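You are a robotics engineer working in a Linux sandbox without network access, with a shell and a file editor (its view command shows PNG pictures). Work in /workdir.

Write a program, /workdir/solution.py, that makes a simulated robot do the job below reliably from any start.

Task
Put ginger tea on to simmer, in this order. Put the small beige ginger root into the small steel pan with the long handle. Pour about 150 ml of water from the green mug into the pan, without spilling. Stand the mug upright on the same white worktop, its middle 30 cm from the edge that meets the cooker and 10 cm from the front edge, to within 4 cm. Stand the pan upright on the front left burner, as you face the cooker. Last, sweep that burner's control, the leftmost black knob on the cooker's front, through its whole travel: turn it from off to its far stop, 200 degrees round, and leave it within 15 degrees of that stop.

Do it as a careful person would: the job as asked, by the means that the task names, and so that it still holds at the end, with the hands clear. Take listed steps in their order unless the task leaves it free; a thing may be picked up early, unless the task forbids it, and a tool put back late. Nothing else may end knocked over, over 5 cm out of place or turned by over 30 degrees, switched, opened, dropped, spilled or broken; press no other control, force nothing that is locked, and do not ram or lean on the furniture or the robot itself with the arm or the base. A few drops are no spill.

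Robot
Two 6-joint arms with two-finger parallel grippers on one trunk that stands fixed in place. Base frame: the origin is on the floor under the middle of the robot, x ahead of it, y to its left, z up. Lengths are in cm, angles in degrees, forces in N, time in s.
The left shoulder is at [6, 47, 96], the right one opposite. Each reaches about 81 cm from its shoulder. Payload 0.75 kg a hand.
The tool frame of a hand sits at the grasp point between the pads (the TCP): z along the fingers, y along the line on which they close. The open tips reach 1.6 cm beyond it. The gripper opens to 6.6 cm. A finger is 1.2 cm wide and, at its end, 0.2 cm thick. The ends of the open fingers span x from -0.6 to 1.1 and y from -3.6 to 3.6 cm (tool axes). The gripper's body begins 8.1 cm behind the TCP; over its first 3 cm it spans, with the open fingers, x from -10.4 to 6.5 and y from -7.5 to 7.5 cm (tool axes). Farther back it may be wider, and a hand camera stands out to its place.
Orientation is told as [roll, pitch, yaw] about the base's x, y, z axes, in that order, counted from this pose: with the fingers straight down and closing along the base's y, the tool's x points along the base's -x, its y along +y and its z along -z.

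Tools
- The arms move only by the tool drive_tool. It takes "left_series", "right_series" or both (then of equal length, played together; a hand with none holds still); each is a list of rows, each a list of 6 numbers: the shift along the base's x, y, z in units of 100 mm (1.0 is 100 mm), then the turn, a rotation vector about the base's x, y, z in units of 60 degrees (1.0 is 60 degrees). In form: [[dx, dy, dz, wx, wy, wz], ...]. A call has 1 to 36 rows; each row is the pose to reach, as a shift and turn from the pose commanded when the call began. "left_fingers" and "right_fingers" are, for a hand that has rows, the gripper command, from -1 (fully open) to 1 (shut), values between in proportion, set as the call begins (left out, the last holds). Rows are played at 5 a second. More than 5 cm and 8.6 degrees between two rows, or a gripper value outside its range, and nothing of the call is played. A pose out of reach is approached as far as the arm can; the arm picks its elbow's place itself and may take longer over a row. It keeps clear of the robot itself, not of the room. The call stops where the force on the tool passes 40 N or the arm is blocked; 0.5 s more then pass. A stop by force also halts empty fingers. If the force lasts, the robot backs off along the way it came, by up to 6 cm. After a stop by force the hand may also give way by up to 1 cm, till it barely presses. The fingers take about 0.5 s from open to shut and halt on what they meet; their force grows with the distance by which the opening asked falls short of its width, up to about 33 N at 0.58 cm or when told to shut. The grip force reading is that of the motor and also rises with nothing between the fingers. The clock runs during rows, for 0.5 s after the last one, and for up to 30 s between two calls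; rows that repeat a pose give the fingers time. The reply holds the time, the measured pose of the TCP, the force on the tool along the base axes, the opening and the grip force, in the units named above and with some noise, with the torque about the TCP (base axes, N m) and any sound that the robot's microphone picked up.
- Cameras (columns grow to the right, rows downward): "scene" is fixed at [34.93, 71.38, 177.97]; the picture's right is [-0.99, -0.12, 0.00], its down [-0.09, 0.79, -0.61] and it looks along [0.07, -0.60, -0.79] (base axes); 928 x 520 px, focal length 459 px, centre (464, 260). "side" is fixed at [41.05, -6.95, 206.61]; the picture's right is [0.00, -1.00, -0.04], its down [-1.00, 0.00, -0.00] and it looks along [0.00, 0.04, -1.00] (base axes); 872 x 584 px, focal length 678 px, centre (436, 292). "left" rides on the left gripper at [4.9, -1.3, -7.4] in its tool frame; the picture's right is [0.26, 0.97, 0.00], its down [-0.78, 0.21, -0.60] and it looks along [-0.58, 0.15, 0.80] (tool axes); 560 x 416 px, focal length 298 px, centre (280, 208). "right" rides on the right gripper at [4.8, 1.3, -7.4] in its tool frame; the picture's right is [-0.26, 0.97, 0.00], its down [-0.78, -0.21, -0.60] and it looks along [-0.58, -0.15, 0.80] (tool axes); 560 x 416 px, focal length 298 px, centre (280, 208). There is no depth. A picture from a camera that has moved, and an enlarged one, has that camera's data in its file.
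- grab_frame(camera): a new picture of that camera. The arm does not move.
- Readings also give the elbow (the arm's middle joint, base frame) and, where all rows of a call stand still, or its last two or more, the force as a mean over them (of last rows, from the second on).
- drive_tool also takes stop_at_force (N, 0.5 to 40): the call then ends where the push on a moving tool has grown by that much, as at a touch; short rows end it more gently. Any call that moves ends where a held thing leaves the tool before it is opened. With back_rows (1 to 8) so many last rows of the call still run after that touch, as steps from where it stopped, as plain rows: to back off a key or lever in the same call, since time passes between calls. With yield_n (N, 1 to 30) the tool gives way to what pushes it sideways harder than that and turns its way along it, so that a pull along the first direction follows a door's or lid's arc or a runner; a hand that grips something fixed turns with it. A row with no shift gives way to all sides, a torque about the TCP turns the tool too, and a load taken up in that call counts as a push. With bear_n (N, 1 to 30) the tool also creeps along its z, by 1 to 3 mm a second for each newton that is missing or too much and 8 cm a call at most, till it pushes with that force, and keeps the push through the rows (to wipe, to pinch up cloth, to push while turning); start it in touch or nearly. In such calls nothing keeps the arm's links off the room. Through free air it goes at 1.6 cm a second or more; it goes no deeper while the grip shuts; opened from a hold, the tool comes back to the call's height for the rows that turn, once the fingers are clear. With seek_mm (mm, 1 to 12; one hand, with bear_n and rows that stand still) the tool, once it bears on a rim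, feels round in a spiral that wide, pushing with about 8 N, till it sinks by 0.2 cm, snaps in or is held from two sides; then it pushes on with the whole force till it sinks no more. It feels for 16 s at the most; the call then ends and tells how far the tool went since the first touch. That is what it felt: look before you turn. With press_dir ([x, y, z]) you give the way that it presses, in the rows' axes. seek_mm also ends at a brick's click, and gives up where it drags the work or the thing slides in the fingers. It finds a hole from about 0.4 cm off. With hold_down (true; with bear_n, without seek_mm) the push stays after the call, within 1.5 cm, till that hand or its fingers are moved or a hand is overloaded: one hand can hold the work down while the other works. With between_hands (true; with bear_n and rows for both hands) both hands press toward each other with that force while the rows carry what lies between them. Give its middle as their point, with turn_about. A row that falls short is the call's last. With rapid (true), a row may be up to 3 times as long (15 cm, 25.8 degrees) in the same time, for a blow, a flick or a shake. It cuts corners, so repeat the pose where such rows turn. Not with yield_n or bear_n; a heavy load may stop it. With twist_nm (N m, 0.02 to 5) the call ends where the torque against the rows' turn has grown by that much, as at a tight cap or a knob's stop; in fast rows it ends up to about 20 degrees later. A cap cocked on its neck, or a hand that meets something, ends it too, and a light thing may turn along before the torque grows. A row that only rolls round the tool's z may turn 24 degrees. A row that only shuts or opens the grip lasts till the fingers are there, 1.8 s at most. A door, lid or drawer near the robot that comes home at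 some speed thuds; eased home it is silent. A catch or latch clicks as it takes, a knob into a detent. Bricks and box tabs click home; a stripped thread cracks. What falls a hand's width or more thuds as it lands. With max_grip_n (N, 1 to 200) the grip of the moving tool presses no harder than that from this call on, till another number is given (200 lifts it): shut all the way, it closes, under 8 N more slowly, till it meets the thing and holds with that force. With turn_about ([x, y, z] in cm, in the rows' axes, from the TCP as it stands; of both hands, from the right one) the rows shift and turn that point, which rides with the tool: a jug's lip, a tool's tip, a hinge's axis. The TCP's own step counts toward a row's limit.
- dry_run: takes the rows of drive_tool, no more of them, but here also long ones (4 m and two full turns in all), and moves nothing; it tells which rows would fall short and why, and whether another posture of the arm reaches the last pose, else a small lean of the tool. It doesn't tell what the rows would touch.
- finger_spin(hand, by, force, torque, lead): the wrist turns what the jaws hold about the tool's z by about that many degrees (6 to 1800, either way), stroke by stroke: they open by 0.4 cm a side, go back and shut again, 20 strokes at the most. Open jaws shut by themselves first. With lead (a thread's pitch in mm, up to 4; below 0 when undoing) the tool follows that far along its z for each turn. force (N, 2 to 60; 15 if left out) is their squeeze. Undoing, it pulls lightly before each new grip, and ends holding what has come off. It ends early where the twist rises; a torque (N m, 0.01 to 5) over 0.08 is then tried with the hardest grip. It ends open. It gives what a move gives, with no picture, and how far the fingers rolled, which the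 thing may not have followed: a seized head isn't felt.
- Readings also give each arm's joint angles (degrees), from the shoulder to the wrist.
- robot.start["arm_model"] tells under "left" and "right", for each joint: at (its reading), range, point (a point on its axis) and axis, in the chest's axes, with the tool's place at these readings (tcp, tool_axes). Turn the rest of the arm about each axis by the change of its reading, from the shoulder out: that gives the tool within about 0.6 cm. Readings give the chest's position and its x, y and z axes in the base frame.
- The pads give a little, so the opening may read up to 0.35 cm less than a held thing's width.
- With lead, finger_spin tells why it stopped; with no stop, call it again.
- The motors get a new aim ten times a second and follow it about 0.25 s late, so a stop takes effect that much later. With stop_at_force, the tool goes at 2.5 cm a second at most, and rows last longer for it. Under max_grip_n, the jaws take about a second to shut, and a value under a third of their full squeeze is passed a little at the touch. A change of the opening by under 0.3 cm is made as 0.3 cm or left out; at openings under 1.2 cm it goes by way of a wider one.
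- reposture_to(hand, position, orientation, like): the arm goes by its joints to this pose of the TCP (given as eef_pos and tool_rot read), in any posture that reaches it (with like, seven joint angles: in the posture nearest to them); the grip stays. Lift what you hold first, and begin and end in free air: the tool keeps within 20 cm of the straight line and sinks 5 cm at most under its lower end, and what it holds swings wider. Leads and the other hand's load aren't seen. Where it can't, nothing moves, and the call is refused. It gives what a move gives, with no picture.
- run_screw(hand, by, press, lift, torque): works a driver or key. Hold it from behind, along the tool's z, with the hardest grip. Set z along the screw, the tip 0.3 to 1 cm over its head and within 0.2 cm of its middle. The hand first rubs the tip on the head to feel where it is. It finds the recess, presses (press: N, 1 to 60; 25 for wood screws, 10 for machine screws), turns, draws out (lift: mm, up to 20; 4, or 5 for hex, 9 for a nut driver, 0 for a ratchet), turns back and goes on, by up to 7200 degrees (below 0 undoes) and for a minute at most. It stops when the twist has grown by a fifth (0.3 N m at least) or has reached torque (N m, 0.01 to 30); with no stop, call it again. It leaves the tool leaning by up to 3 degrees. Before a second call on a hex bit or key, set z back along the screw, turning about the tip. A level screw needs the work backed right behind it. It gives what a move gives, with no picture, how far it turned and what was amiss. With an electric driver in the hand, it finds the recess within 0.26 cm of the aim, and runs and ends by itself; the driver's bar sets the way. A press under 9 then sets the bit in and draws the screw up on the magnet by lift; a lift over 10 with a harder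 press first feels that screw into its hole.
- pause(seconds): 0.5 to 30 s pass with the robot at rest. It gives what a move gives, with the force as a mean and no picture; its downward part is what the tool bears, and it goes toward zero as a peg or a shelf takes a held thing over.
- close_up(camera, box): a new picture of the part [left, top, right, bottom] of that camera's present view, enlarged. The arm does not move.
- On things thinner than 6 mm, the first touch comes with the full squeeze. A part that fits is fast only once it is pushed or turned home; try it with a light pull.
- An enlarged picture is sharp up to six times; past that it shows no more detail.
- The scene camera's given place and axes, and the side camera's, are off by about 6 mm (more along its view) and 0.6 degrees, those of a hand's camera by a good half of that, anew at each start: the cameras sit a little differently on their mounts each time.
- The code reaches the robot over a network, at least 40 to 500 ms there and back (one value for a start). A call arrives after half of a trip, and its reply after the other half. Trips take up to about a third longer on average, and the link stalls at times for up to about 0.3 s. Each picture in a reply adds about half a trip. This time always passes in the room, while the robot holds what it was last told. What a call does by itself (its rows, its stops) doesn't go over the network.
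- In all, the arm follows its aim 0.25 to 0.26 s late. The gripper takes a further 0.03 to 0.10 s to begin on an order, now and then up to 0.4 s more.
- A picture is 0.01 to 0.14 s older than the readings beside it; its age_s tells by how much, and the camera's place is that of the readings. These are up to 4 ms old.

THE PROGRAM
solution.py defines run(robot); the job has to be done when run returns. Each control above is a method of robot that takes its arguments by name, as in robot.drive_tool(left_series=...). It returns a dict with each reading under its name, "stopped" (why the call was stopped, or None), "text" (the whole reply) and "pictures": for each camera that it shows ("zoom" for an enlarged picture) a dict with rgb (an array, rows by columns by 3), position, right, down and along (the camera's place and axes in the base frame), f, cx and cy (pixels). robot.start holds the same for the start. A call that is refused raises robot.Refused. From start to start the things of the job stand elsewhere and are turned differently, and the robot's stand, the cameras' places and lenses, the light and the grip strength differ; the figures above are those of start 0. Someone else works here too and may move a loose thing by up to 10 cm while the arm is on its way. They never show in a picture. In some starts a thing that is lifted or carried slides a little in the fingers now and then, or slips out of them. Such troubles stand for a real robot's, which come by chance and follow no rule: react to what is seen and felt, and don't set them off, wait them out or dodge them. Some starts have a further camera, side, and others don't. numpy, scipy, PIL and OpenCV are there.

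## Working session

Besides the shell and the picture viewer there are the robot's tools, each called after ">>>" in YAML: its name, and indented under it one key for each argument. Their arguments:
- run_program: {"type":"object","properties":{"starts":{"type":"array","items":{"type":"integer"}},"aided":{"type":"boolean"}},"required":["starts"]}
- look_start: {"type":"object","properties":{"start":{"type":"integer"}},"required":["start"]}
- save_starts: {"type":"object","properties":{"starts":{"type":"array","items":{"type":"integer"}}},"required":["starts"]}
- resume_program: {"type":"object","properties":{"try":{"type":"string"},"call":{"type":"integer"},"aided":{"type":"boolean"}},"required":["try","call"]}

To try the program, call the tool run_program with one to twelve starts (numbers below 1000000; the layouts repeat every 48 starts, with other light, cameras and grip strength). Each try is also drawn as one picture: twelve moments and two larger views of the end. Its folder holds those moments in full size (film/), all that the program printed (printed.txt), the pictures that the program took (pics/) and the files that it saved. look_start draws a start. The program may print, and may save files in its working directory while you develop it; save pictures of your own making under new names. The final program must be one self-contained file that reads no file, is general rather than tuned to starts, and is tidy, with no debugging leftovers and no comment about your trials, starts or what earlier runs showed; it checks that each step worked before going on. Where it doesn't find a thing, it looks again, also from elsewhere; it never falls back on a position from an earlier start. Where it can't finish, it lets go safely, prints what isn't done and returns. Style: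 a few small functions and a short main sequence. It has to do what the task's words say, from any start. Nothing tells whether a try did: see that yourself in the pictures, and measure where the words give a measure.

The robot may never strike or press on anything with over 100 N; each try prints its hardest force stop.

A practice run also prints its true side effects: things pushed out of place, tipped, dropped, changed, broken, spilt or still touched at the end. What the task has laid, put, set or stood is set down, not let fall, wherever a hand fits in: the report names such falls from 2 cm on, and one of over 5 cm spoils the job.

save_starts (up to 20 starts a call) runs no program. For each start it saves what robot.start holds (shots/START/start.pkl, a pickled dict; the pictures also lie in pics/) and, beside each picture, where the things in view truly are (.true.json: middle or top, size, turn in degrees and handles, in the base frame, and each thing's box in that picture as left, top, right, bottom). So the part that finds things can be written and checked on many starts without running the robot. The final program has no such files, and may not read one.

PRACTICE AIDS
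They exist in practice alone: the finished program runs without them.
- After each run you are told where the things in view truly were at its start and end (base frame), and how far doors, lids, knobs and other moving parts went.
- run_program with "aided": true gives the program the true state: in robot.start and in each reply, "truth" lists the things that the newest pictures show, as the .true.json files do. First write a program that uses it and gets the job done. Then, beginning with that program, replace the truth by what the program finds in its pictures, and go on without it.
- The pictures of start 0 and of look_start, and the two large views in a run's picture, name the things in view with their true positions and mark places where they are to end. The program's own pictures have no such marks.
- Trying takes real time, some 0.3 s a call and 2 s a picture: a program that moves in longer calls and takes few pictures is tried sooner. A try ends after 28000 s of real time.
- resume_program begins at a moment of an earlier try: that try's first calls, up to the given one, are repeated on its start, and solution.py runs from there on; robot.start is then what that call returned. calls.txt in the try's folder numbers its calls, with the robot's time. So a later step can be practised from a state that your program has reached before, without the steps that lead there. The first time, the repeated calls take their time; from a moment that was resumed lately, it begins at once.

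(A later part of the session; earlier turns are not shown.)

```bash
cd /workdir && ls && ls dev src && wc -l src/*
```

```text
__pycache__
dev
pics
runs
shots
solution.py
src
start0
dev:
a.png
b.png
common.py
e1.py
e10.py
e11.py
e12.py
e13.py
e14.py
e15.py
e16.py
e17.py
e18.py
e19.py
e2.py
e20.py
e21.py
e22.py
e23.py
e24.py
e25.py
e26.py
e27.py
e28.py
e29.py
e3.py
e30.py
e31.py
e32.py
e33.py
e4.py
e5.py
e6.py
e7.py
e8.py
e9.py
ed.py
final_v1.py
h_mug_pinch.py
ids.py
j.py
level.py
lib0.py
lint.py
list.py
list2.py
m.py
mk.sh
moved.py
o1.txt
o2.txt
pv.py
scores.py
sub.py
t1.py
t10.py
t11.py
t2.py
t20.py
t21.py
t22.py
t23.py
t24.py
t25.py
t26.py
t27.py
t28.py
t29.py
t3.py
t30.py
t31.py
t32.py
t4.py
t5.py
t6.py
t7.py
t8.py
t9.py
v.py
v32.py
x.py

src:
a_geom.py
b_view.py
c_models.py
d_arm.py
e_find.py
f_kitchen.py
g_ginger.py
h_mug.py
i_pan.py
k_knob.py
z_main.py
   85 src/a_geom.py
  252 src/b_view.py
  144 src/c_models.py
  270 src/d_arm.py
   34 src/e_find.py
   98 src/f_kitchen.py
   93 src/g_ginger.py
  174 src/h_mug.py
  116 src/i_pan.py
   63 src/k_knob.py
   41 src/z_main.py
 1370 total
```

```bash
cd /workdir && cat src/a_geom.py src/h_mug.py
```

```text
"""Ginger tea: ginger into the pan, water from the mug, mug aside, pan on the burner, knob round.

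Lengths are in cm, angles in degrees, places in the robot's base frame.
"""
import copy
from collections import namedtuple
from itertools import chain, product

import cv2
import numpy as np
from scipy import ndimage
from scipy.spatial import ConvexHull, cKDTree
from scipy.spatial.transform import Rotation

X, Y, Z = np.eye(3)
FINGERS_DOWN = np.diag([-1.0, 1.0, -1.0])

SHOULDERS = {"left": np.array([6.0, 47.0, 96.0]), "right": np.array([6.0, -47.0, 96.0])}
UPPER_ARM, FOREARM, HAND_LENGTH, ELBOW_OFFSET = 30.6, 30.0, 20.0, 11.25
FULL_STRETCH = 58.5
CAMERA_PLACE = np.array([4.9, 0, -7.4])
JOINT_RANGE = np.array([(-175, 175), (-104, 70), (0, 0), (2, 178), (-175, 175), (-105, 126), (-175, 175)])

WORKTOP_Z, GRATE_Z, CLEAR_Z = 91.4, 94.6, 108.0
MUG_RADIUS, MUG_BORE, MUG_HEIGHT, MUG_DEPTH, EAR_COURSE = 3.87, 3.5, 9.5, 8.9, 162
HOOKED_AXES = Rotation.from_rotvec([62, -95, -72], degrees=True).as_matrix()
PAN_RADIUS, PAN_HEIGHT, HANDLE_COURSE = 6.8, 6.9, -125
DIAL_RADIUS, KNOB_TRAVEL = 3.1, 200


# ---------------------------------------------------------------- geometry

def norm(v):
    return np.linalg.norm(v, axis=-1)


def unit(v):
    v = np.asarray(v, float)
    return v / norm(v)[..., None]


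def heading(angle):
    """Level unit vector(s) at this angle from the base's x axis."""
    a = np.radians(angle)
    return np.stack([np.cos(a), np.sin(a), np.zeros_like(a)], -1)


def bearing(v):
    return np.degrees(np.arctan2(v[1], v[0]))


def wrap(angle):
    return (angle + 180) % 360 - 180


def turn(vector):
    """Rotation matrix of a rotation vector."""
    return Rotation.from_rotvec(vector, degrees=True).as_matrix()


def turn_of(matrix):
    return Rotation.from_matrix(matrix).as_rotvec(degrees=True)


def angle_between(a, b):
    return np.degrees(np.arccos(np.clip(unit(a) @ unit(b), -1, 1)))


def swing_between(a, b):
    """The shortest rotation vector that turns one direction into another."""
    axis = np.cross(a, b)
    return axis / max(norm(axis), 1e-9) * angle_between(a, b)


def tool_axes(along, closing):
    z = unit(along)
    y = unit(closing - z * (closing @ z))
    return np.column_stack([np.cross(y, z), y, z])


def aim(course, dip):
    """Tool axes that point along a course, dipped below level, the jaws closing level."""
    d = np.radians(dip)
    return tool_axes(heading(course) * np.cos(d) - Z * np.sin(d), heading(course + 90))



# ---------------------------------------------------------------- the water

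def water_depth(view, mug):
    """How far below the rim the bluish waterline shows on the mug's far wall, and how plainly."""
    red, _, blue = np.moveaxis(np.log(view.rgb + 5), -1, 0)
    depths = np.arange(0.8, MUG_DEPTH + 0.5, 0.025)
    rim = mug[:3] + MUG_HEIGHT * Z + MUG_BORE * heading(bearing(mug[:3] - view.eye) + np.linspace(-85, 85, 41))

    def strongest_step(lean):
        tint = sample(2 * blue - 3 * red, view.project(rim + depths[:, None, None] * (lean - Z))).mean(1)
        step = ndimage.gaussian_filter1d(tint, 3, order=1, mode="nearest") * 7.5
        return depths[step.argmax()], step.max() * np.exp(-0.5 * (norm(lean) / 0.12) ** 2)
    return max(map(strongest_step, grid((0.085, 0.085, 0), 0.01)), key=lambda found: found[1])


def tilt_holding(volume):
    """The tilt at which the mug just holds so many ml."""
    return np.interp(volume, (0, 154, 207, 260, 342), (80, 54, 45, 31, 0))


def measure_water(kitchen):
    """How many ml the mug holds, by three looks; None if no waterline shows. Notes the mug's best pose."""
    hand, volumes, fits = kitchen.left, [], []
    for distance in (21, 17, 14):
        mug, view = kitchen.look_down(hand, MUG, 2.5 * X + 7 * Z, distance, 86)
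        zoomed = hand.close_up(view, mug[:3] + 7 * Z, 5)
        mug, score = fit([view, zoomed], mug_model, mug, [1, 1, 1, 5, 0, 0], 0.3)
        fits.append((mug, score))
        depth, plain = water_depth(zoomed, mug)
        print('water', mug[:4], round(score, 2), 'depth', round(depth, 2), round(plain, 2), 'ml', round((MUG_DEPTH - depth) * np.pi * MUG_BORE ** 2))  #dbg
        if score > 0.27 and plain > np.interp(depth, (5, 7.5), (0.25, 0.1)):
            volumes.append((MUG_DEPTH - depth) * np.pi * MUG_BORE ** 2)
    kitchen.poses["mug"] = max(fits, key=lambda found: found[1])[0]
    return np.median(volumes) if volumes else None


def mug_grip(mug, back):
    """One finger goes through the ear, rolled to its slant, so that the mug stays hooked if the grip slackens."""
    axes = axes_of(mug) @ turn(17 * Y) @ aim(98, 23)
    return placed(np.array([7.05, 0, 4.85]), mug) + (2.4 - back) * axes[:, 2], axes


def hooked(axes):
    """How the mug sits in the hand when it has these axes there: the ear's bend is between the fingers."""
    return -axes @ [7.0, 0, 5.5], axes


def take_mug(kitchen):
    """Gives how far the arm's readings in this posture are off those with which it looks from above."""
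    hand, mug = kitchen.left, kitchen.poses["mug"]
    hand.travel(*mug_grip(mug, 10))
    for back, reach in ((6, 2.4), (2.8, 1)):
        view = hand.look()
        spots = [mug, *candidates(view, mug_model, mug, grid([reach] * 3, 0.3), [0], 0.3, 3)]
        mug, score = best_fit(view, mug_model, spots, [2, 2, 2, 0.5, 0.5, 0.5], 0.6)
        print('near', mug, round(score, 2), turn_of(hand.skew))  #dbg
        if score < 0.3:
            raise Setback("the mug isn't before the fingers")
        hand.move(*mug_grip(mug, back), speed=5, within=0.25, left_fingers=0.12)
    shift, kitchen.poses["mug"] = mug[:3] - kitchen.poses["mug"][:3], mug
    hand.move(*mug_grip(mug, 0), speed=3, left_fingers=0.35)
    hand.grasp(MUG, mug, 200)
    hand.hold = hooked(HOOKED_AXES)
    hand.move(hand.place + 4 * Z, speed=4, within=1.5)
    return shift


def pouring_pose(hand, pan, tilt, rise=0.0):
    """The mug leans to the left, with its lowest edge over the pan as well as its lip: water runs down to it."""
    course = bearing(pan[:3] - SHOULDERS[hand.side])
    ahead, left = heading(course), heading(course + 90)
    lean = turn(-ahead * tilt)
    aside = MUG_HEIGHT / 2 * np.sin(np.radians(max(tilt, 30))) + 0.6
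    edge = pan[:3] - aside * left - 0.3 * rise * ahead + (PAN_HEIGHT + 0.6 + rise) * Z
    return hand.bringing(edge - MUG_RADIUS * lean @ left, lean @ turn(Z * (course + 246)))


def check_pan(kitchen, view):
    stands = kitchen.poses["pan"]
    handle, score = fit([view.without_cooker(kitchen.corner)], pan_handle, stands, [2, 2, 0, 0, 0, 0])
    print('handle', round(norm(handle[:2] - stands[:2]), 1), round(score, 2), end=' ')  #dbg
    if score < 0.2 or norm(handle[:2] - stands[:2]) > 2:
        raise Setback("the pan has been moved")


def watch_mug(kitchen, pan):
    """The right hand's camera tells how the mug leans in the left hand. Gives the pan's place for that arm."""
    hand, stands = kitchen.left, kitchen.poses["pan"]
    shift = np.r_[stands[:3] - pan[:3], 0, 0, 0]
    view = kitchen.right.look(level=False)
    check_pan(kitchen, view)
    view = kitchen.right.close_up(view, placed(5 * Z, hand.held_pose() + shift), 11)
    spots = [search(view, mug_body, hand.held_pose(turn(slip)) + shift, grid((3, 3, 3), 0.5), [0], 0.5)
             for slip in (0 * Y, 10 * Y, 20 * Y, -10 * Y, 10 * Z, -10 * Z)]
    mug, _ = best_fit(view, mug_body, spots, [2, 2, 2, 0, 12, 12], 0.8)
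    mug, score = fit([view], mug_body, mug, [2, 2, 2, 0, 12, 12], 0.5)
    if score < 0.3:
        raise Setback("the mug doesn't show in the hand")
    hand.hold = hooked(turn(swing_between(HOOKED_AXES[:, 2], hand.axes.T @ axes_of(mug)[:, 2])) @ HOOKED_AXES)
    middles = placed(4.75 * Z, hand.held_pose()), placed(4.75 * Z, mug)
    new = stands + np.r_[middles[0] - middles[1], 0, 0, 0]  #dbg
    print('watch', round(score, 2), 'tilt', round(norm(mug[4:]), 1), 'slid', turn_of(hand.hold[1] @ HOOKED_AXES.T).round(), 'pan', (new[:3] - pan[:3]).round(1), true_tilt(hand, MUG), *(true_error(hand, np.r_[mug[:3], hand.held_pose()[3:]], stands) or ()))  #dbg
    return stands + np.r_[middles[0] - middles[1], 0, 0, 0]


def tip_mug(hand, pan, goal, step, rise=lambda tilt: 0):
    """Tilts the mug over the pan, `step` degrees a row."""
    for _ in range(3):
        tilt = norm(hand.held_pose()[4:])
        tilts = np.linspace(tilt, goal, int(abs(goal - tilt) / step) + 2)[1:]
        first, *rest = (pouring_pose(hand, pan, t, rise(t)) for t in (*tilts, goal))
        hand.play(between((hand.place, hand.axes), first, 1, 4) + rest)
        if abs(norm(hand.held_pose()[4:]) - goal) < 4:
            return
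    raise Setback("the mug can't be tilted")


def pour(kitchen, volume):
    hand, pan = kitchen.left, kitchen.poses["pan"]
    ready, last = tilt_holding(volume) - 9, tilt_holding(kitchen.water_to_keep) - 1
    place, axes = pouring_pose(hand, pan, 20, rise=4.5)
    hand.move(np.r_[hand.place[:2], place[2] - 2], speed=6)
    hand.move(place, axes, speed=9, within=1.5)
    show(hand)  #dbg
    for rise in (2, 0.3):
        pan = watch_mug(kitchen, pan)
        hand.move(*pouring_pose(hand, pan, ready, rise), speed=6, within=0.6)
    for goal in ((ready + last) / 2, last - 5, last):
        pan = watch_mug(kitchen, pan)
        tip_mug(hand, pan, goal, 1.0)
    hand.call("pause", seconds=2)
    show(hand); watch_mug(kitchen, pan); print('aimed', round(last, 1))  #dbg
    tip_mug(hand, pan, 20, 3.8, lambda tilt: min(4, max(last - tilt, 0) / 8))
    watch_mug(kitchen, pan)


def stand_mug(kitchen, goal):
    """The tool comes down as it took the mug, which lands on its edge and is rolled upright as the grip eases."""
    hand = kitchen.left
    stand = np.r_[goal[:2] - 0.9 * heading(EAR_COURSE)[:2], kitchen.poses["mug"][2], EAR_COURSE, 0, 0]
    place, axes = hand.taken_at
    place = np.r_[placed(7 * X, stand)[:2], place[2]]
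    axes = turn(Z * (EAR_COURSE - bearing(axes @ HOOKED_AXES[:, 0]))) @ axes
    hanging = pose_of(place + axes @ hand.hold[0], axes @ hand.hold[1])
    shift = np.r_[stand[:2] - hanging[:2], max(stand[2] - placed(MUG.cloud, hanging)[:, 2].min() - 0.6, 0)]
    hand.set_down(place + shift, axes)
    show(hand); print(shift, true_tilt(hand, MUG))  #dbg
    hand.move(place, axes, speed=2, left_fingers=0.45)
    print('rolled', hand.place - place, true_tilt(hand, MUG))  #dbg
    kitchen.poses["mug"] = stand
    hand.let_go(-7 * hand.axes[:, 2])


def add_water(kitchen):
    goal = kitchen.corner + [10, 30, 0]
    for _ in range(4):
        volume = measure_water(kitchen)
        if kitchen.water_to_keep is None:
            if volume is None:
                raise Setback("no water shows in the mug")
            kitchen.water_to_keep = volume - 150
        short = volume is not None and volume > kitchen.water_to_keep + 30
        if not short and norm(placed(0.9 * X, kitchen.poses["mug"])[:2] - goal[:2]) < 2.3:
            print('poured', kitchen.water_to_keep + 150 - (volume or 0))  #dbg
            return kitchen.park()
        if short:
            kitchen.overlook_pan()
        shift = take_mug(kitchen)
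        if short:
            pour(kitchen, volume)
        stand_mug(kitchen, goal + shift)
    raise Setback("the mug isn't emptied enough or isn't in its place")
```

```bash
cd /workdir && cat src/d_arm.py src/f_kitchen.py src/e_find.py src/z_main.py
```

```text
# ---------------------------------------------------------------- the arms

class Setback(Exception):
    """A step has gone wrong and has to be begun again."""


def postures(side, place, axes):
    """Both sets of joint angles (wrist bent either way) that reach a pose; none if it is too far."""
    mirror = -1 if side == "left" else 1
    span = span_of(side, place, axes)
    reach = norm(span)
    if not 9 < reach < UPPER_ARM + FOREARM - 0.3:
        return []
    lift, fold = (np.degrees(np.arccos((a * a + reach * reach - b * b) / (2 * a * reach)))
                  for a, b in ((UPPER_ARM, FOREARM), (FOREARM, UPPER_ARM)))
    waist, lean = bearing(span), angle_between(Z, span)
    at_wrist = (turn(Z * waist) @ turn(Y * (lean + fold))).T @ axes
    bend = angle_between(Z, at_wrist[:, 2])
    first = bearing(at_wrist[:, 2])
    last = bearing((turn(Z * first) @ turn(Y * bend)).T @ at_wrist[:, 0])
    return [np.array([mirror * waist, lean - lift - ELBOW_OFFSET, 0, lift + fold + ELBOW_OFFSET,
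                      mirror * wrap(first + flip), sign * bend, mirror * wrap(last + flip)])
            for flip, sign in ((0, 1), (180, -1))]


def leeway(joints):
    """Degrees that the joint nearest to its stop has left."""
    return np.delete(np.minimum(joints - JOINT_RANGE[:, 0], JOINT_RANGE[:, 1] - joints), 2).min()


def wrist_ease(joints):
    return np.minimum(joints - JOINT_RANGE[:, 0], JOINT_RANGE[:, 1] - joints)[4:].min()


def span_of(side, place, axes):
    """From the shoulder to the wrist."""
    return place - HAND_LENGTH * axes[:, 2] - SHOULDERS[side]


def in_reach(side, place, axes):
    return (norm(span_of(side, place, axes)) < FULL_STRETCH - 0.2
            and any(leeway(joints) > 5 for joints in postures(side, place, axes)))


def drawn_in(side, place, axes):
    """The place itself or, if it is too far, the nearest one on its level that the arm stretches to."""
    span = span_of(side, place, axes)
    excess = norm(span[:2]) - np.sqrt(max(FULL_STRETCH ** 2 - span[2] ** 2, 0))
    return place - max(excess, 0) * heading(bearing(span))


def first_in_reach(side, poses):
    for pose in poses:
        if in_reach(side, *pose):
            return pose
    raise Setback(f"the {side} arm can't reach")


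def between(start, end, step, swing):
    """Poses from one to another, the last included, at most `step` and `swing` apart."""
    rotation = turn_of(end[1] @ start[1].T)
    count = int(np.ceil(max(norm(end[0] - start[0]) / step, norm(rotation) / swing, 1)))
    return [(start[0] + share * (end[0] - start[0]), turn(share * rotation) @ start[1])
            for share in np.arange(1, count + 1) / count]


class Hand:
    """An arm with its gripper and camera. `skew` is what the tool is truly turned beyond its reading."""

    def __init__(self, robot, side, readings):
        self.robot, self.side, self.readings = robot, side, readings
        self.skew = np.eye(3)
        self.load = self.hold = self.taken_at = None

    def call(self, control, **arguments):
        reply = getattr(self.robot, control)(**arguments)
        self.readings.update(reply)
        return reply

    def reading(self, name):
        return np.array(self.readings[f"{self.side}_{name}"], float)

    @property
    def place(self):
        return self.reading("eef_pos")

    @property
    def read_axes(self):
        return Rotation.from_euler("xyz", self.reading("tool_rot"), degrees=True).as_matrix() @ FINGERS_DOWN

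    @property
    def axes(self):
        return self.read_axes @ self.skew

    @property
    def opening(self):
        return float(self.reading("grip_width"))

    @property
    def span(self):
        return span_of(self.side, self.place, self.axes)

    def note_hold(self, pose):
        """Remembers how the thing at this pose sits in the hand."""
        self.hold = self.axes.T @ (pose[:3] - self.place), self.axes.T @ axes_of(pose)

    def held_pose(self, slip=np.eye(3)):
        return pose_of(self.place + self.axes @ slip @ self.hold[0], self.axes @ slip @ self.hold[1])

    def bringing(self, place, axes):
        """The tool's pose that has the held thing at this place, with these axes."""
        tool = axes @ self.hold[1].T
        return place - tool @ self.hold[0], tool

    def play(self, poses, **options):
        """Plays poses as rows, from where the tool is. Tells whether they all ran."""
        place, axes = self.place, self.axes
        for first in range(0, len(poses), 36):
            part = poses[first:first + 36]
            rows = [np.r_[(p - place) / 10, turn_of(a @ axes.T) / 60].tolist() for p, a in part]
            if self.call("drive_tool", **{f"{self.side}_series": rows}, **options)["stopped"]:
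                print('STOP', self.readings['stopped'][:75])  #dbg
                self.check_load()
                return False
            if norm(turn_of(part[-1][1] @ self.axes.T)) > 6: print('SHORT', self.reading('joint angles').round())  #dbg
            place, axes = part[-1]
        self.check_load()
        return True

    def move(self, place, axes=None, speed=12.0, within=4.0, **options):
        """Goes straight to a pose and makes up for sag till it is `within` so many cm of it."""
        axes = self.axes if axes is None else axes
        goal = drawn_in(self.side, place, axes), axes
        stops = 0
        for _ in range(5):
            poses = between((self.place, self.axes), goal, speed / 5, min(0.6 * speed, 8))
            stopped = not self.play(poses + poses[-1:], **options)
            miss = max(norm(goal[0] - self.place), norm(turn_of(goal[1] @ self.axes.T)) / 4)
            if miss < within or stopped and "stop_at_force" in options:
                return
            stops += stopped
            if stops > (3 if self.load else 1):
                raise Setback(f"the {self.side} arm is blocked")
            if stopped and self.load and norm(self.span) > 42 and self.place[2] > self.taken_at[0][2] + 2:
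                self.fold()

    def creep(self, place, axes):
        """Goes straight in short steps, so that the joints' friction can't take the tool far off the line."""
        for pose in between((self.place, axes), (place, axes), 1.1, 8):
            self.move(*pose, speed=4, within=0.6)

    def fold(self):
        """Draws a loaded arm in, first raising the shoulder and then bending the elbow.

        Were both done at once with the arm stretched, the joints' friction would read as a collision.
        """
        span, axes = self.span, self.axes
        high, eased = (self.place - span + turn(angle * unit(np.cross(span, Z))) @ span * 1.005 for angle in (15, 10))
        corners = [(place, axes) for place in (self.place, high, eased, np.r_[eased[:2], self.place[2] + 1])]
        self.play([pose for start, end in zip(corners, corners[1:]) for pose in between(start, end, 1.4, 8)])
        print('folded', norm(span).round(1), norm(self.span).round(1), self.place, self.reading('wrist_force'))  #dbg

    def swing_to(self, place, axes):
        """Goes through free air by the joints, into the posture that is farthest from their stops."""
        place = drawn_in(self.side, place, axes @ self.skew.T)
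        like = max(postures(self.side, place, axes @ self.skew.T), key=wrist_ease)
        orientation = Rotation.from_matrix(axes @ self.skew.T @ FINGERS_DOWN).as_euler("xyz", degrees=True)
        return not self.call("reposture_to", hand=self.side, position=place.tolist(), orientation=orientation.tolist(),
                             like=like.tolist())["stopped"]

    def travel(self, place, axes):
        """Rises clear of the things on the worktop, crosses over, and comes down to a pose."""
        if self.place[2] < CLEAR_Z - 1:
            self.move(np.r_[self.place[:2], CLEAR_Z])
        self.swing_to(np.r_[place[:2], max(place[2], CLEAR_Z)], axes)
        self.move(place, axes, within=0.6)

    def park(self):
        place = SHOULDERS[self.side] + [22, 0, 20]
        if norm(self.place - place) > 4:
            self.travel(place, FINGERS_DOWN)

    def hover(self, target, distance, dip, aside=0.12):
        """Has the camera look at a place past the fingers, as steeply as the arm can, up to `dip`."""
        course = bearing(target - SHOULDERS[self.side])
        ahead = distance * np.array([-0.11, aside if self.side == "left" else -aside, 1])
        self.travel(*first_in_reach(self.side, [(target - aim(course, d) @ ahead, aim(course, d))
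                                                for d in range(dip, 25, -3)]))

    def overlook(self, target, distance):
        """Has the camera, rolled above the fingers, look down between them at a place beyond the arm's reach."""
        course = bearing(target - SHOULDERS[self.side])

        def pose(dip):
            sight = aim(course, dip)[:, 2]
            axes = turn(130 * sight) @ aim(course, dip + 22)
            return target - distance * sight - axes @ CAMERA_PLACE, axes
        self.travel(*first_in_reach(self.side, map(pose, range(48, 10, -3))))

    def touch(self, direction, force, rows):
        """Goes on until the tool bears lightly on something."""
        self.play([(self.place, self.axes)] * rows, bear_n=force, press_dir=direction.tolist())

    def fingers(self, opening, rows=3, **options):
        command = float(np.clip(1 - opening / 3.3, -1, 1))
        self.play([(self.place, self.axes)] * rows, **{f"{self.side}_fingers": command}, **options)
        return self.opening

    def check_load(self):
        if self.load and self.opening < self.load.least_width:
            name, self.load = self.load.name, None
            raise Setback(f"the {name} isn't between the fingers")

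    def grasp(self, thing, pose, force):
        """Shuts the fingers on the thing that stands at this pose."""
        self.fingers(0, rows=8, max_grip_n=force)
        self.note_hold(pose)
        self.load, self.taken_at = thing, (self.place, self.axes)
        self.check_load()

    def set_down(self, place, axes):
        """Carries the load over a pose of the tool and lowers it till it stands."""
        self.move(np.r_[place[:2], max(self.place[2], place[2] + 6)], axes, speed=8, within=1.5)
        self.move(place + 6 * Z, axes, speed=6, within=0.5)
        self.move(place + 1.5 * Z, axes, speed=2.5, within=0.6, stop_at_force=35)
        print('over', self.place - place, self.reading('wrist_force'))  #dbg
        self.move(place - 0.3 * Z, axes, speed=2, stop_at_force=35)
        print('further', self.place - place, self.reading('wrist_force'))  #dbg

    def withdraw(self):
        """Puts a load back where it was taken, draws the open fingers back, and parks."""
        if self.load:
            place, axes = self.taken_at
            self.move(np.r_[self.place[:2], max(self.place[2] + 3, place[2] + 7)], axes, speed=6)
            self.set_down(place, axes)
        if self.place[2] < CLEAR_Z:
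            self.let_go(-8 * self.axes[:, 2])
        elif self.opening < 6:
            self.fingers(6.6)
        self.park()

    def let_go(self, away):
        """Opens as far as the load needs, draws back, and opens fully."""
        load, self.load = self.load, None
        self.fingers(max(load.free_width if load else 2.3, self.opening + 0.5), rows=4)
        self.move(self.place + away, speed=6)
        self.fingers(6.6)

    def close_up(self, view, place, radius):
        """An enlarged picture of what lies round a place in the view just taken."""
        zoomed = View(self.call("close_up", camera=self.side, box=view.box(place, radius))["pictures"]["zoom"])
        zoomed.hide_fingers(self.place, self.read_axes, self.opening)
        zoomed.rotate(self.axes @ self.read_axes.T, self.place)
        return zoomed

    def look(self, level=True):
        """A picture of the hand's camera, set square by the room's edges."""
        view = View(self.call("grab_frame", camera=self.side)["pictures"][self.side])
        view.hide_fingers(self.place, self.read_axes, self.opening)
        if level:
            self.skew = self.read_axes.T @ squaring_turn(view, 3.0) @ self.read_axes
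        view.rotate(self.axes @ self.read_axes.T, self.place)
        return view

    def hide_load(self, view):
        if self.load:
            view.hide(placed(1.08 * self.load.cloud, self.held_pose()))
        return view


class Kitchen:
    """The hands, the fixed cameras, where the things were last seen, and the worktop's corner at the cooker."""

    def __init__(self, robot):
        readings = dict(robot.start)
        self.left, self.right = Hand(robot, "left", readings), Hand(robot, "right", readings)
        self.cameras = [name for name in ("scene", "side") if name in robot.start["pictures"]]
        self.corner = self.burner = None
        self.poses = {}
        self.water_to_keep = None

    def fixed_views(self, place, radius):
        """Each fixed camera's enlarged picture of what lies round a place."""
        for camera in self.cameras:
            whole = View(self.left.call("grab_frame", camera=camera)["pictures"][camera])
            view = View(self.left.call("close_up", camera=camera, box=whole.box(place, radius))["pictures"]["zoom"])
            view.rotate(squaring_turn(whole, 0.5), view.eye)
            yield view

    def hand_views(self, places):
        """Pictures from the left hand, which looks at each of these places in turn."""
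        for place in places:
            self.left.hover(place, 26, 75)
            yield self.left.look()

    def find(self, view, thing, near, reach, near_by=False):
        """The pose of a thing on the worktop, within reach (x, y) of a pose, or None."""
        shifts = grid((*reach, 0), 1.15 * thing.margin)
        x, y, _ = (near[:3] + shifts - self.corner).T
        shifts = shifts[(x > 0) & (y > 0) & (x < (37 if thing.name == "pan" else 27))]
        return find(view.without_cooker(self.corner) if thing is PAN else view, thing, near, shifts, near_by)

    def park(self):
        self.right.park()
        self.left.park()

    def survey(self):
        """Finds the worktop's corner, which counts once a near look shows it where another picture did."""
        self.park()
        ahead = np.array([48.0, 8, WORKTOP_Z])
        spots = [ahead + [-8, y, 0] for y in (-5, -17, 7)]
        for guess in map(find_corner, chain(self.fixed_views(ahead, 50), self.hand_views(spots))):
            if guess is not None:
                self.corner = find_corner(next(self.hand_views([guess + [4, 8, 0]])))
                print('corner', [(p[:2], round(float(s), 2)) for n, p, s in LOG[-2:]], turn_of(self.left.skew))  #dbg
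                if self.corner is not None and norm(self.corner - guess) < 4:
                    return self.locate(GINGER, MUG, PAN)
        raise Setback("the worktop's corner wasn't found")

    def locate(self, *things):
        """Seeks things all over the worktop, from one viewpoint after another."""
        self.park()
        middle = np.r_[self.corner + [18, 22, 0], 0]
        spots = [self.corner + [x, y, 0] for x, y in ((12, 20), (22, 12), (12, 35))]
        for view in chain(self.fixed_views(middle[:3], 30), self.hand_views(spots)):
            found = {thing.name: self.find(view, thing, middle, (18, 22)) for thing in things}
            print('locate', [(n, p[:4], round(float(s), 2)) for n, p, s in LOG[-len(things):]])  #dbg
            self.poses.update({name: pose for name, pose in found.items() if pose is not None})
            things = [thing for thing in things if found[thing.name] is None]
            if not things:
                return
        raise Setback(f"the {things[0].name} wasn't found")

    def inspect(self, hand, thing, go_and_look):
        """Takes a near look at a thing, following it if it has been moved. Gives its pose and the view."""
        for _ in range(5):
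            expected = self.poses[thing.name]
            view = go_and_look(expected)
            seen = self.find(view, thing, expected, (11, 11), near_by=True)
            print('inspect', LOG[-1][0], LOG[-1][1][:4], round(LOG[-1][2], 2), turn_of(hand.skew))  #dbg
            if seen is None and hand.load:
                break
            if seen is None:
                self.locate(PAN if thing is BOWL else thing)
            elif norm(seen[:2] - expected[:2]) > 3:
                self.poses[thing.name] = np.r_[seen[:2], expected[2], seen[3:]]
            else:
                self.poses[thing.name] = seen
                return seen, view
        raise Setback(f"the {thing.name} doesn't show from near by")

    def look_down(self, hand, thing, spot, distance, dip, aside=0.12):
        """Inspects a thing from above, aiming at a spot given in its own frame."""
        def go_and_look(pose):
            hand.hover(placed(spot, pose), distance, dip, aside)
            return hand.hide_load(hand.look())
        return self.inspect(hand, thing, go_and_look)

    def overlook_pan(self):
        def go_and_look(pose):
            self.right.overlook(pose[:3] + 12 * Z, 34)
            return self.right.look()
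        self.inspect(self.right, PAN, go_and_look)

    def obstacles(self, *things):
        return cKDTree(np.vstack([placed(thing.cloud, self.poses[thing.name]) for thing in things]))


# ---------------------------------------------------------------- finding things

# `body` is the part of `model` that is sought first, turned by each of `yaws`, to within `margin`.
Thing = namedtuple("Thing", "name body model cloud yaws margin sure least_width free_width")
MUG = Thing("mug", mug_body, mug_model, MUG_CLOUD, [0], 0.7, 0.33, 0.35, 2.3)
PAN = Thing("pan", pan_bowl, pan_model, PAN_CLOUD, [0], 0.3, 0.42, 1.0, 6.6)
BOWL = PAN._replace(model=pan_bowl, sure=0.38)
GINGER = Thing("ginger", ginger_model, ginger_model, GINGER_CLOUD, range(0, 180, 15), 0.6, 0.45, 1.0, 4.2)


def find(view, thing, near, shifts, near_by):
    """The pose of a thing that stands at one of these shifts from a pose, or None.

    From near by, its height is fitted too, and a fainter outline will do, the more so where it was expected.
    """
    spots = candidates(view, thing.body, np.r_[near[:4], 0, 0], shifts, thing.yaws, thing.margin, 6)
    if thing.model is not thing.body:
        around = grid((1.8 * thing.margin,) * 2 + (0,), 0.6 * thing.margin + 0.1)
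        spots = [search(view, thing.model, spot, around, range(0, 360, 5), 0.38) for spot in spots]
    pose, score = best_fit(view, thing.model, spots, [2, 2, near_by, 15 * (thing is not BOWL), 0, 0], 0.6)
    pose[3] = wrap(pose[3])
    LOG.append((thing.name, pose, score))  #dbg
    share = 1 if not near_by else 0.75 if norm(pose[:2] - near[:2]) > 2 else 0.55
    return pose if score > share * thing.sure else None


def find_corner(view):
    pose = search(view, corner_model, np.r_[38, -5, WORKTOP_Z, 0, 0, 0], grid((20, 35, 0), 0.7), [0], 0.8)
    pose, score = fit([view], corner_model, pose, [2, 2, 0, 0, 0, 0])
    LOG.append(('corner', pose, score))  #dbg
    return pose[:3] if score > 0.5 else None
LOG = []  #dbg


# ---------------------------------------------------------------- the job

def clear_hands(kitchen):
    for hand in (kitchen.left, kitchen.right):
        for _ in range(3):
            try:
                hand.withdraw()
                break
            except Exception as trouble:
                print(f"Setback: {trouble}")


def attempt(kitchen, step, things):
    """Tries a step a few times. Whatever goes wrong, the hands withdraw, and these things are sought anew."""
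    for number in range(6):
        try:
            if number and things:
                kitchen.locate(*things)
            step(kitchen)
            return True
        except Exception as trouble:
            print(f"Setback: {trouble}")
            if not isinstance(trouble, Setback): import traceback; builtins.print(traceback.format_exc()[-700:])  #dbg
            clear_hands(kitchen)
    return False


def run(robot):
    START.update(robot.start)  #dbg
    kitchen = Kitchen(robot)
    steps = [("finding the things", Kitchen.survey, ()),
             ("the ginger into the pan", put_ginger, (MUG, PAN)),
             ("the water into the pan and the mug to its place", add_water, (MUG, PAN)),
             ("the pan onto the burner", put_pan, ()),
             ("the knob to its far stop", turn_knob, ())]
    while steps and attempt(kitchen, *steps[0][1:]):
        steps.pop(0)
    clear_hands(kitchen)
    print("Not done: " + "; ".join(step[0] for step in steps) if steps else "Done.")
```

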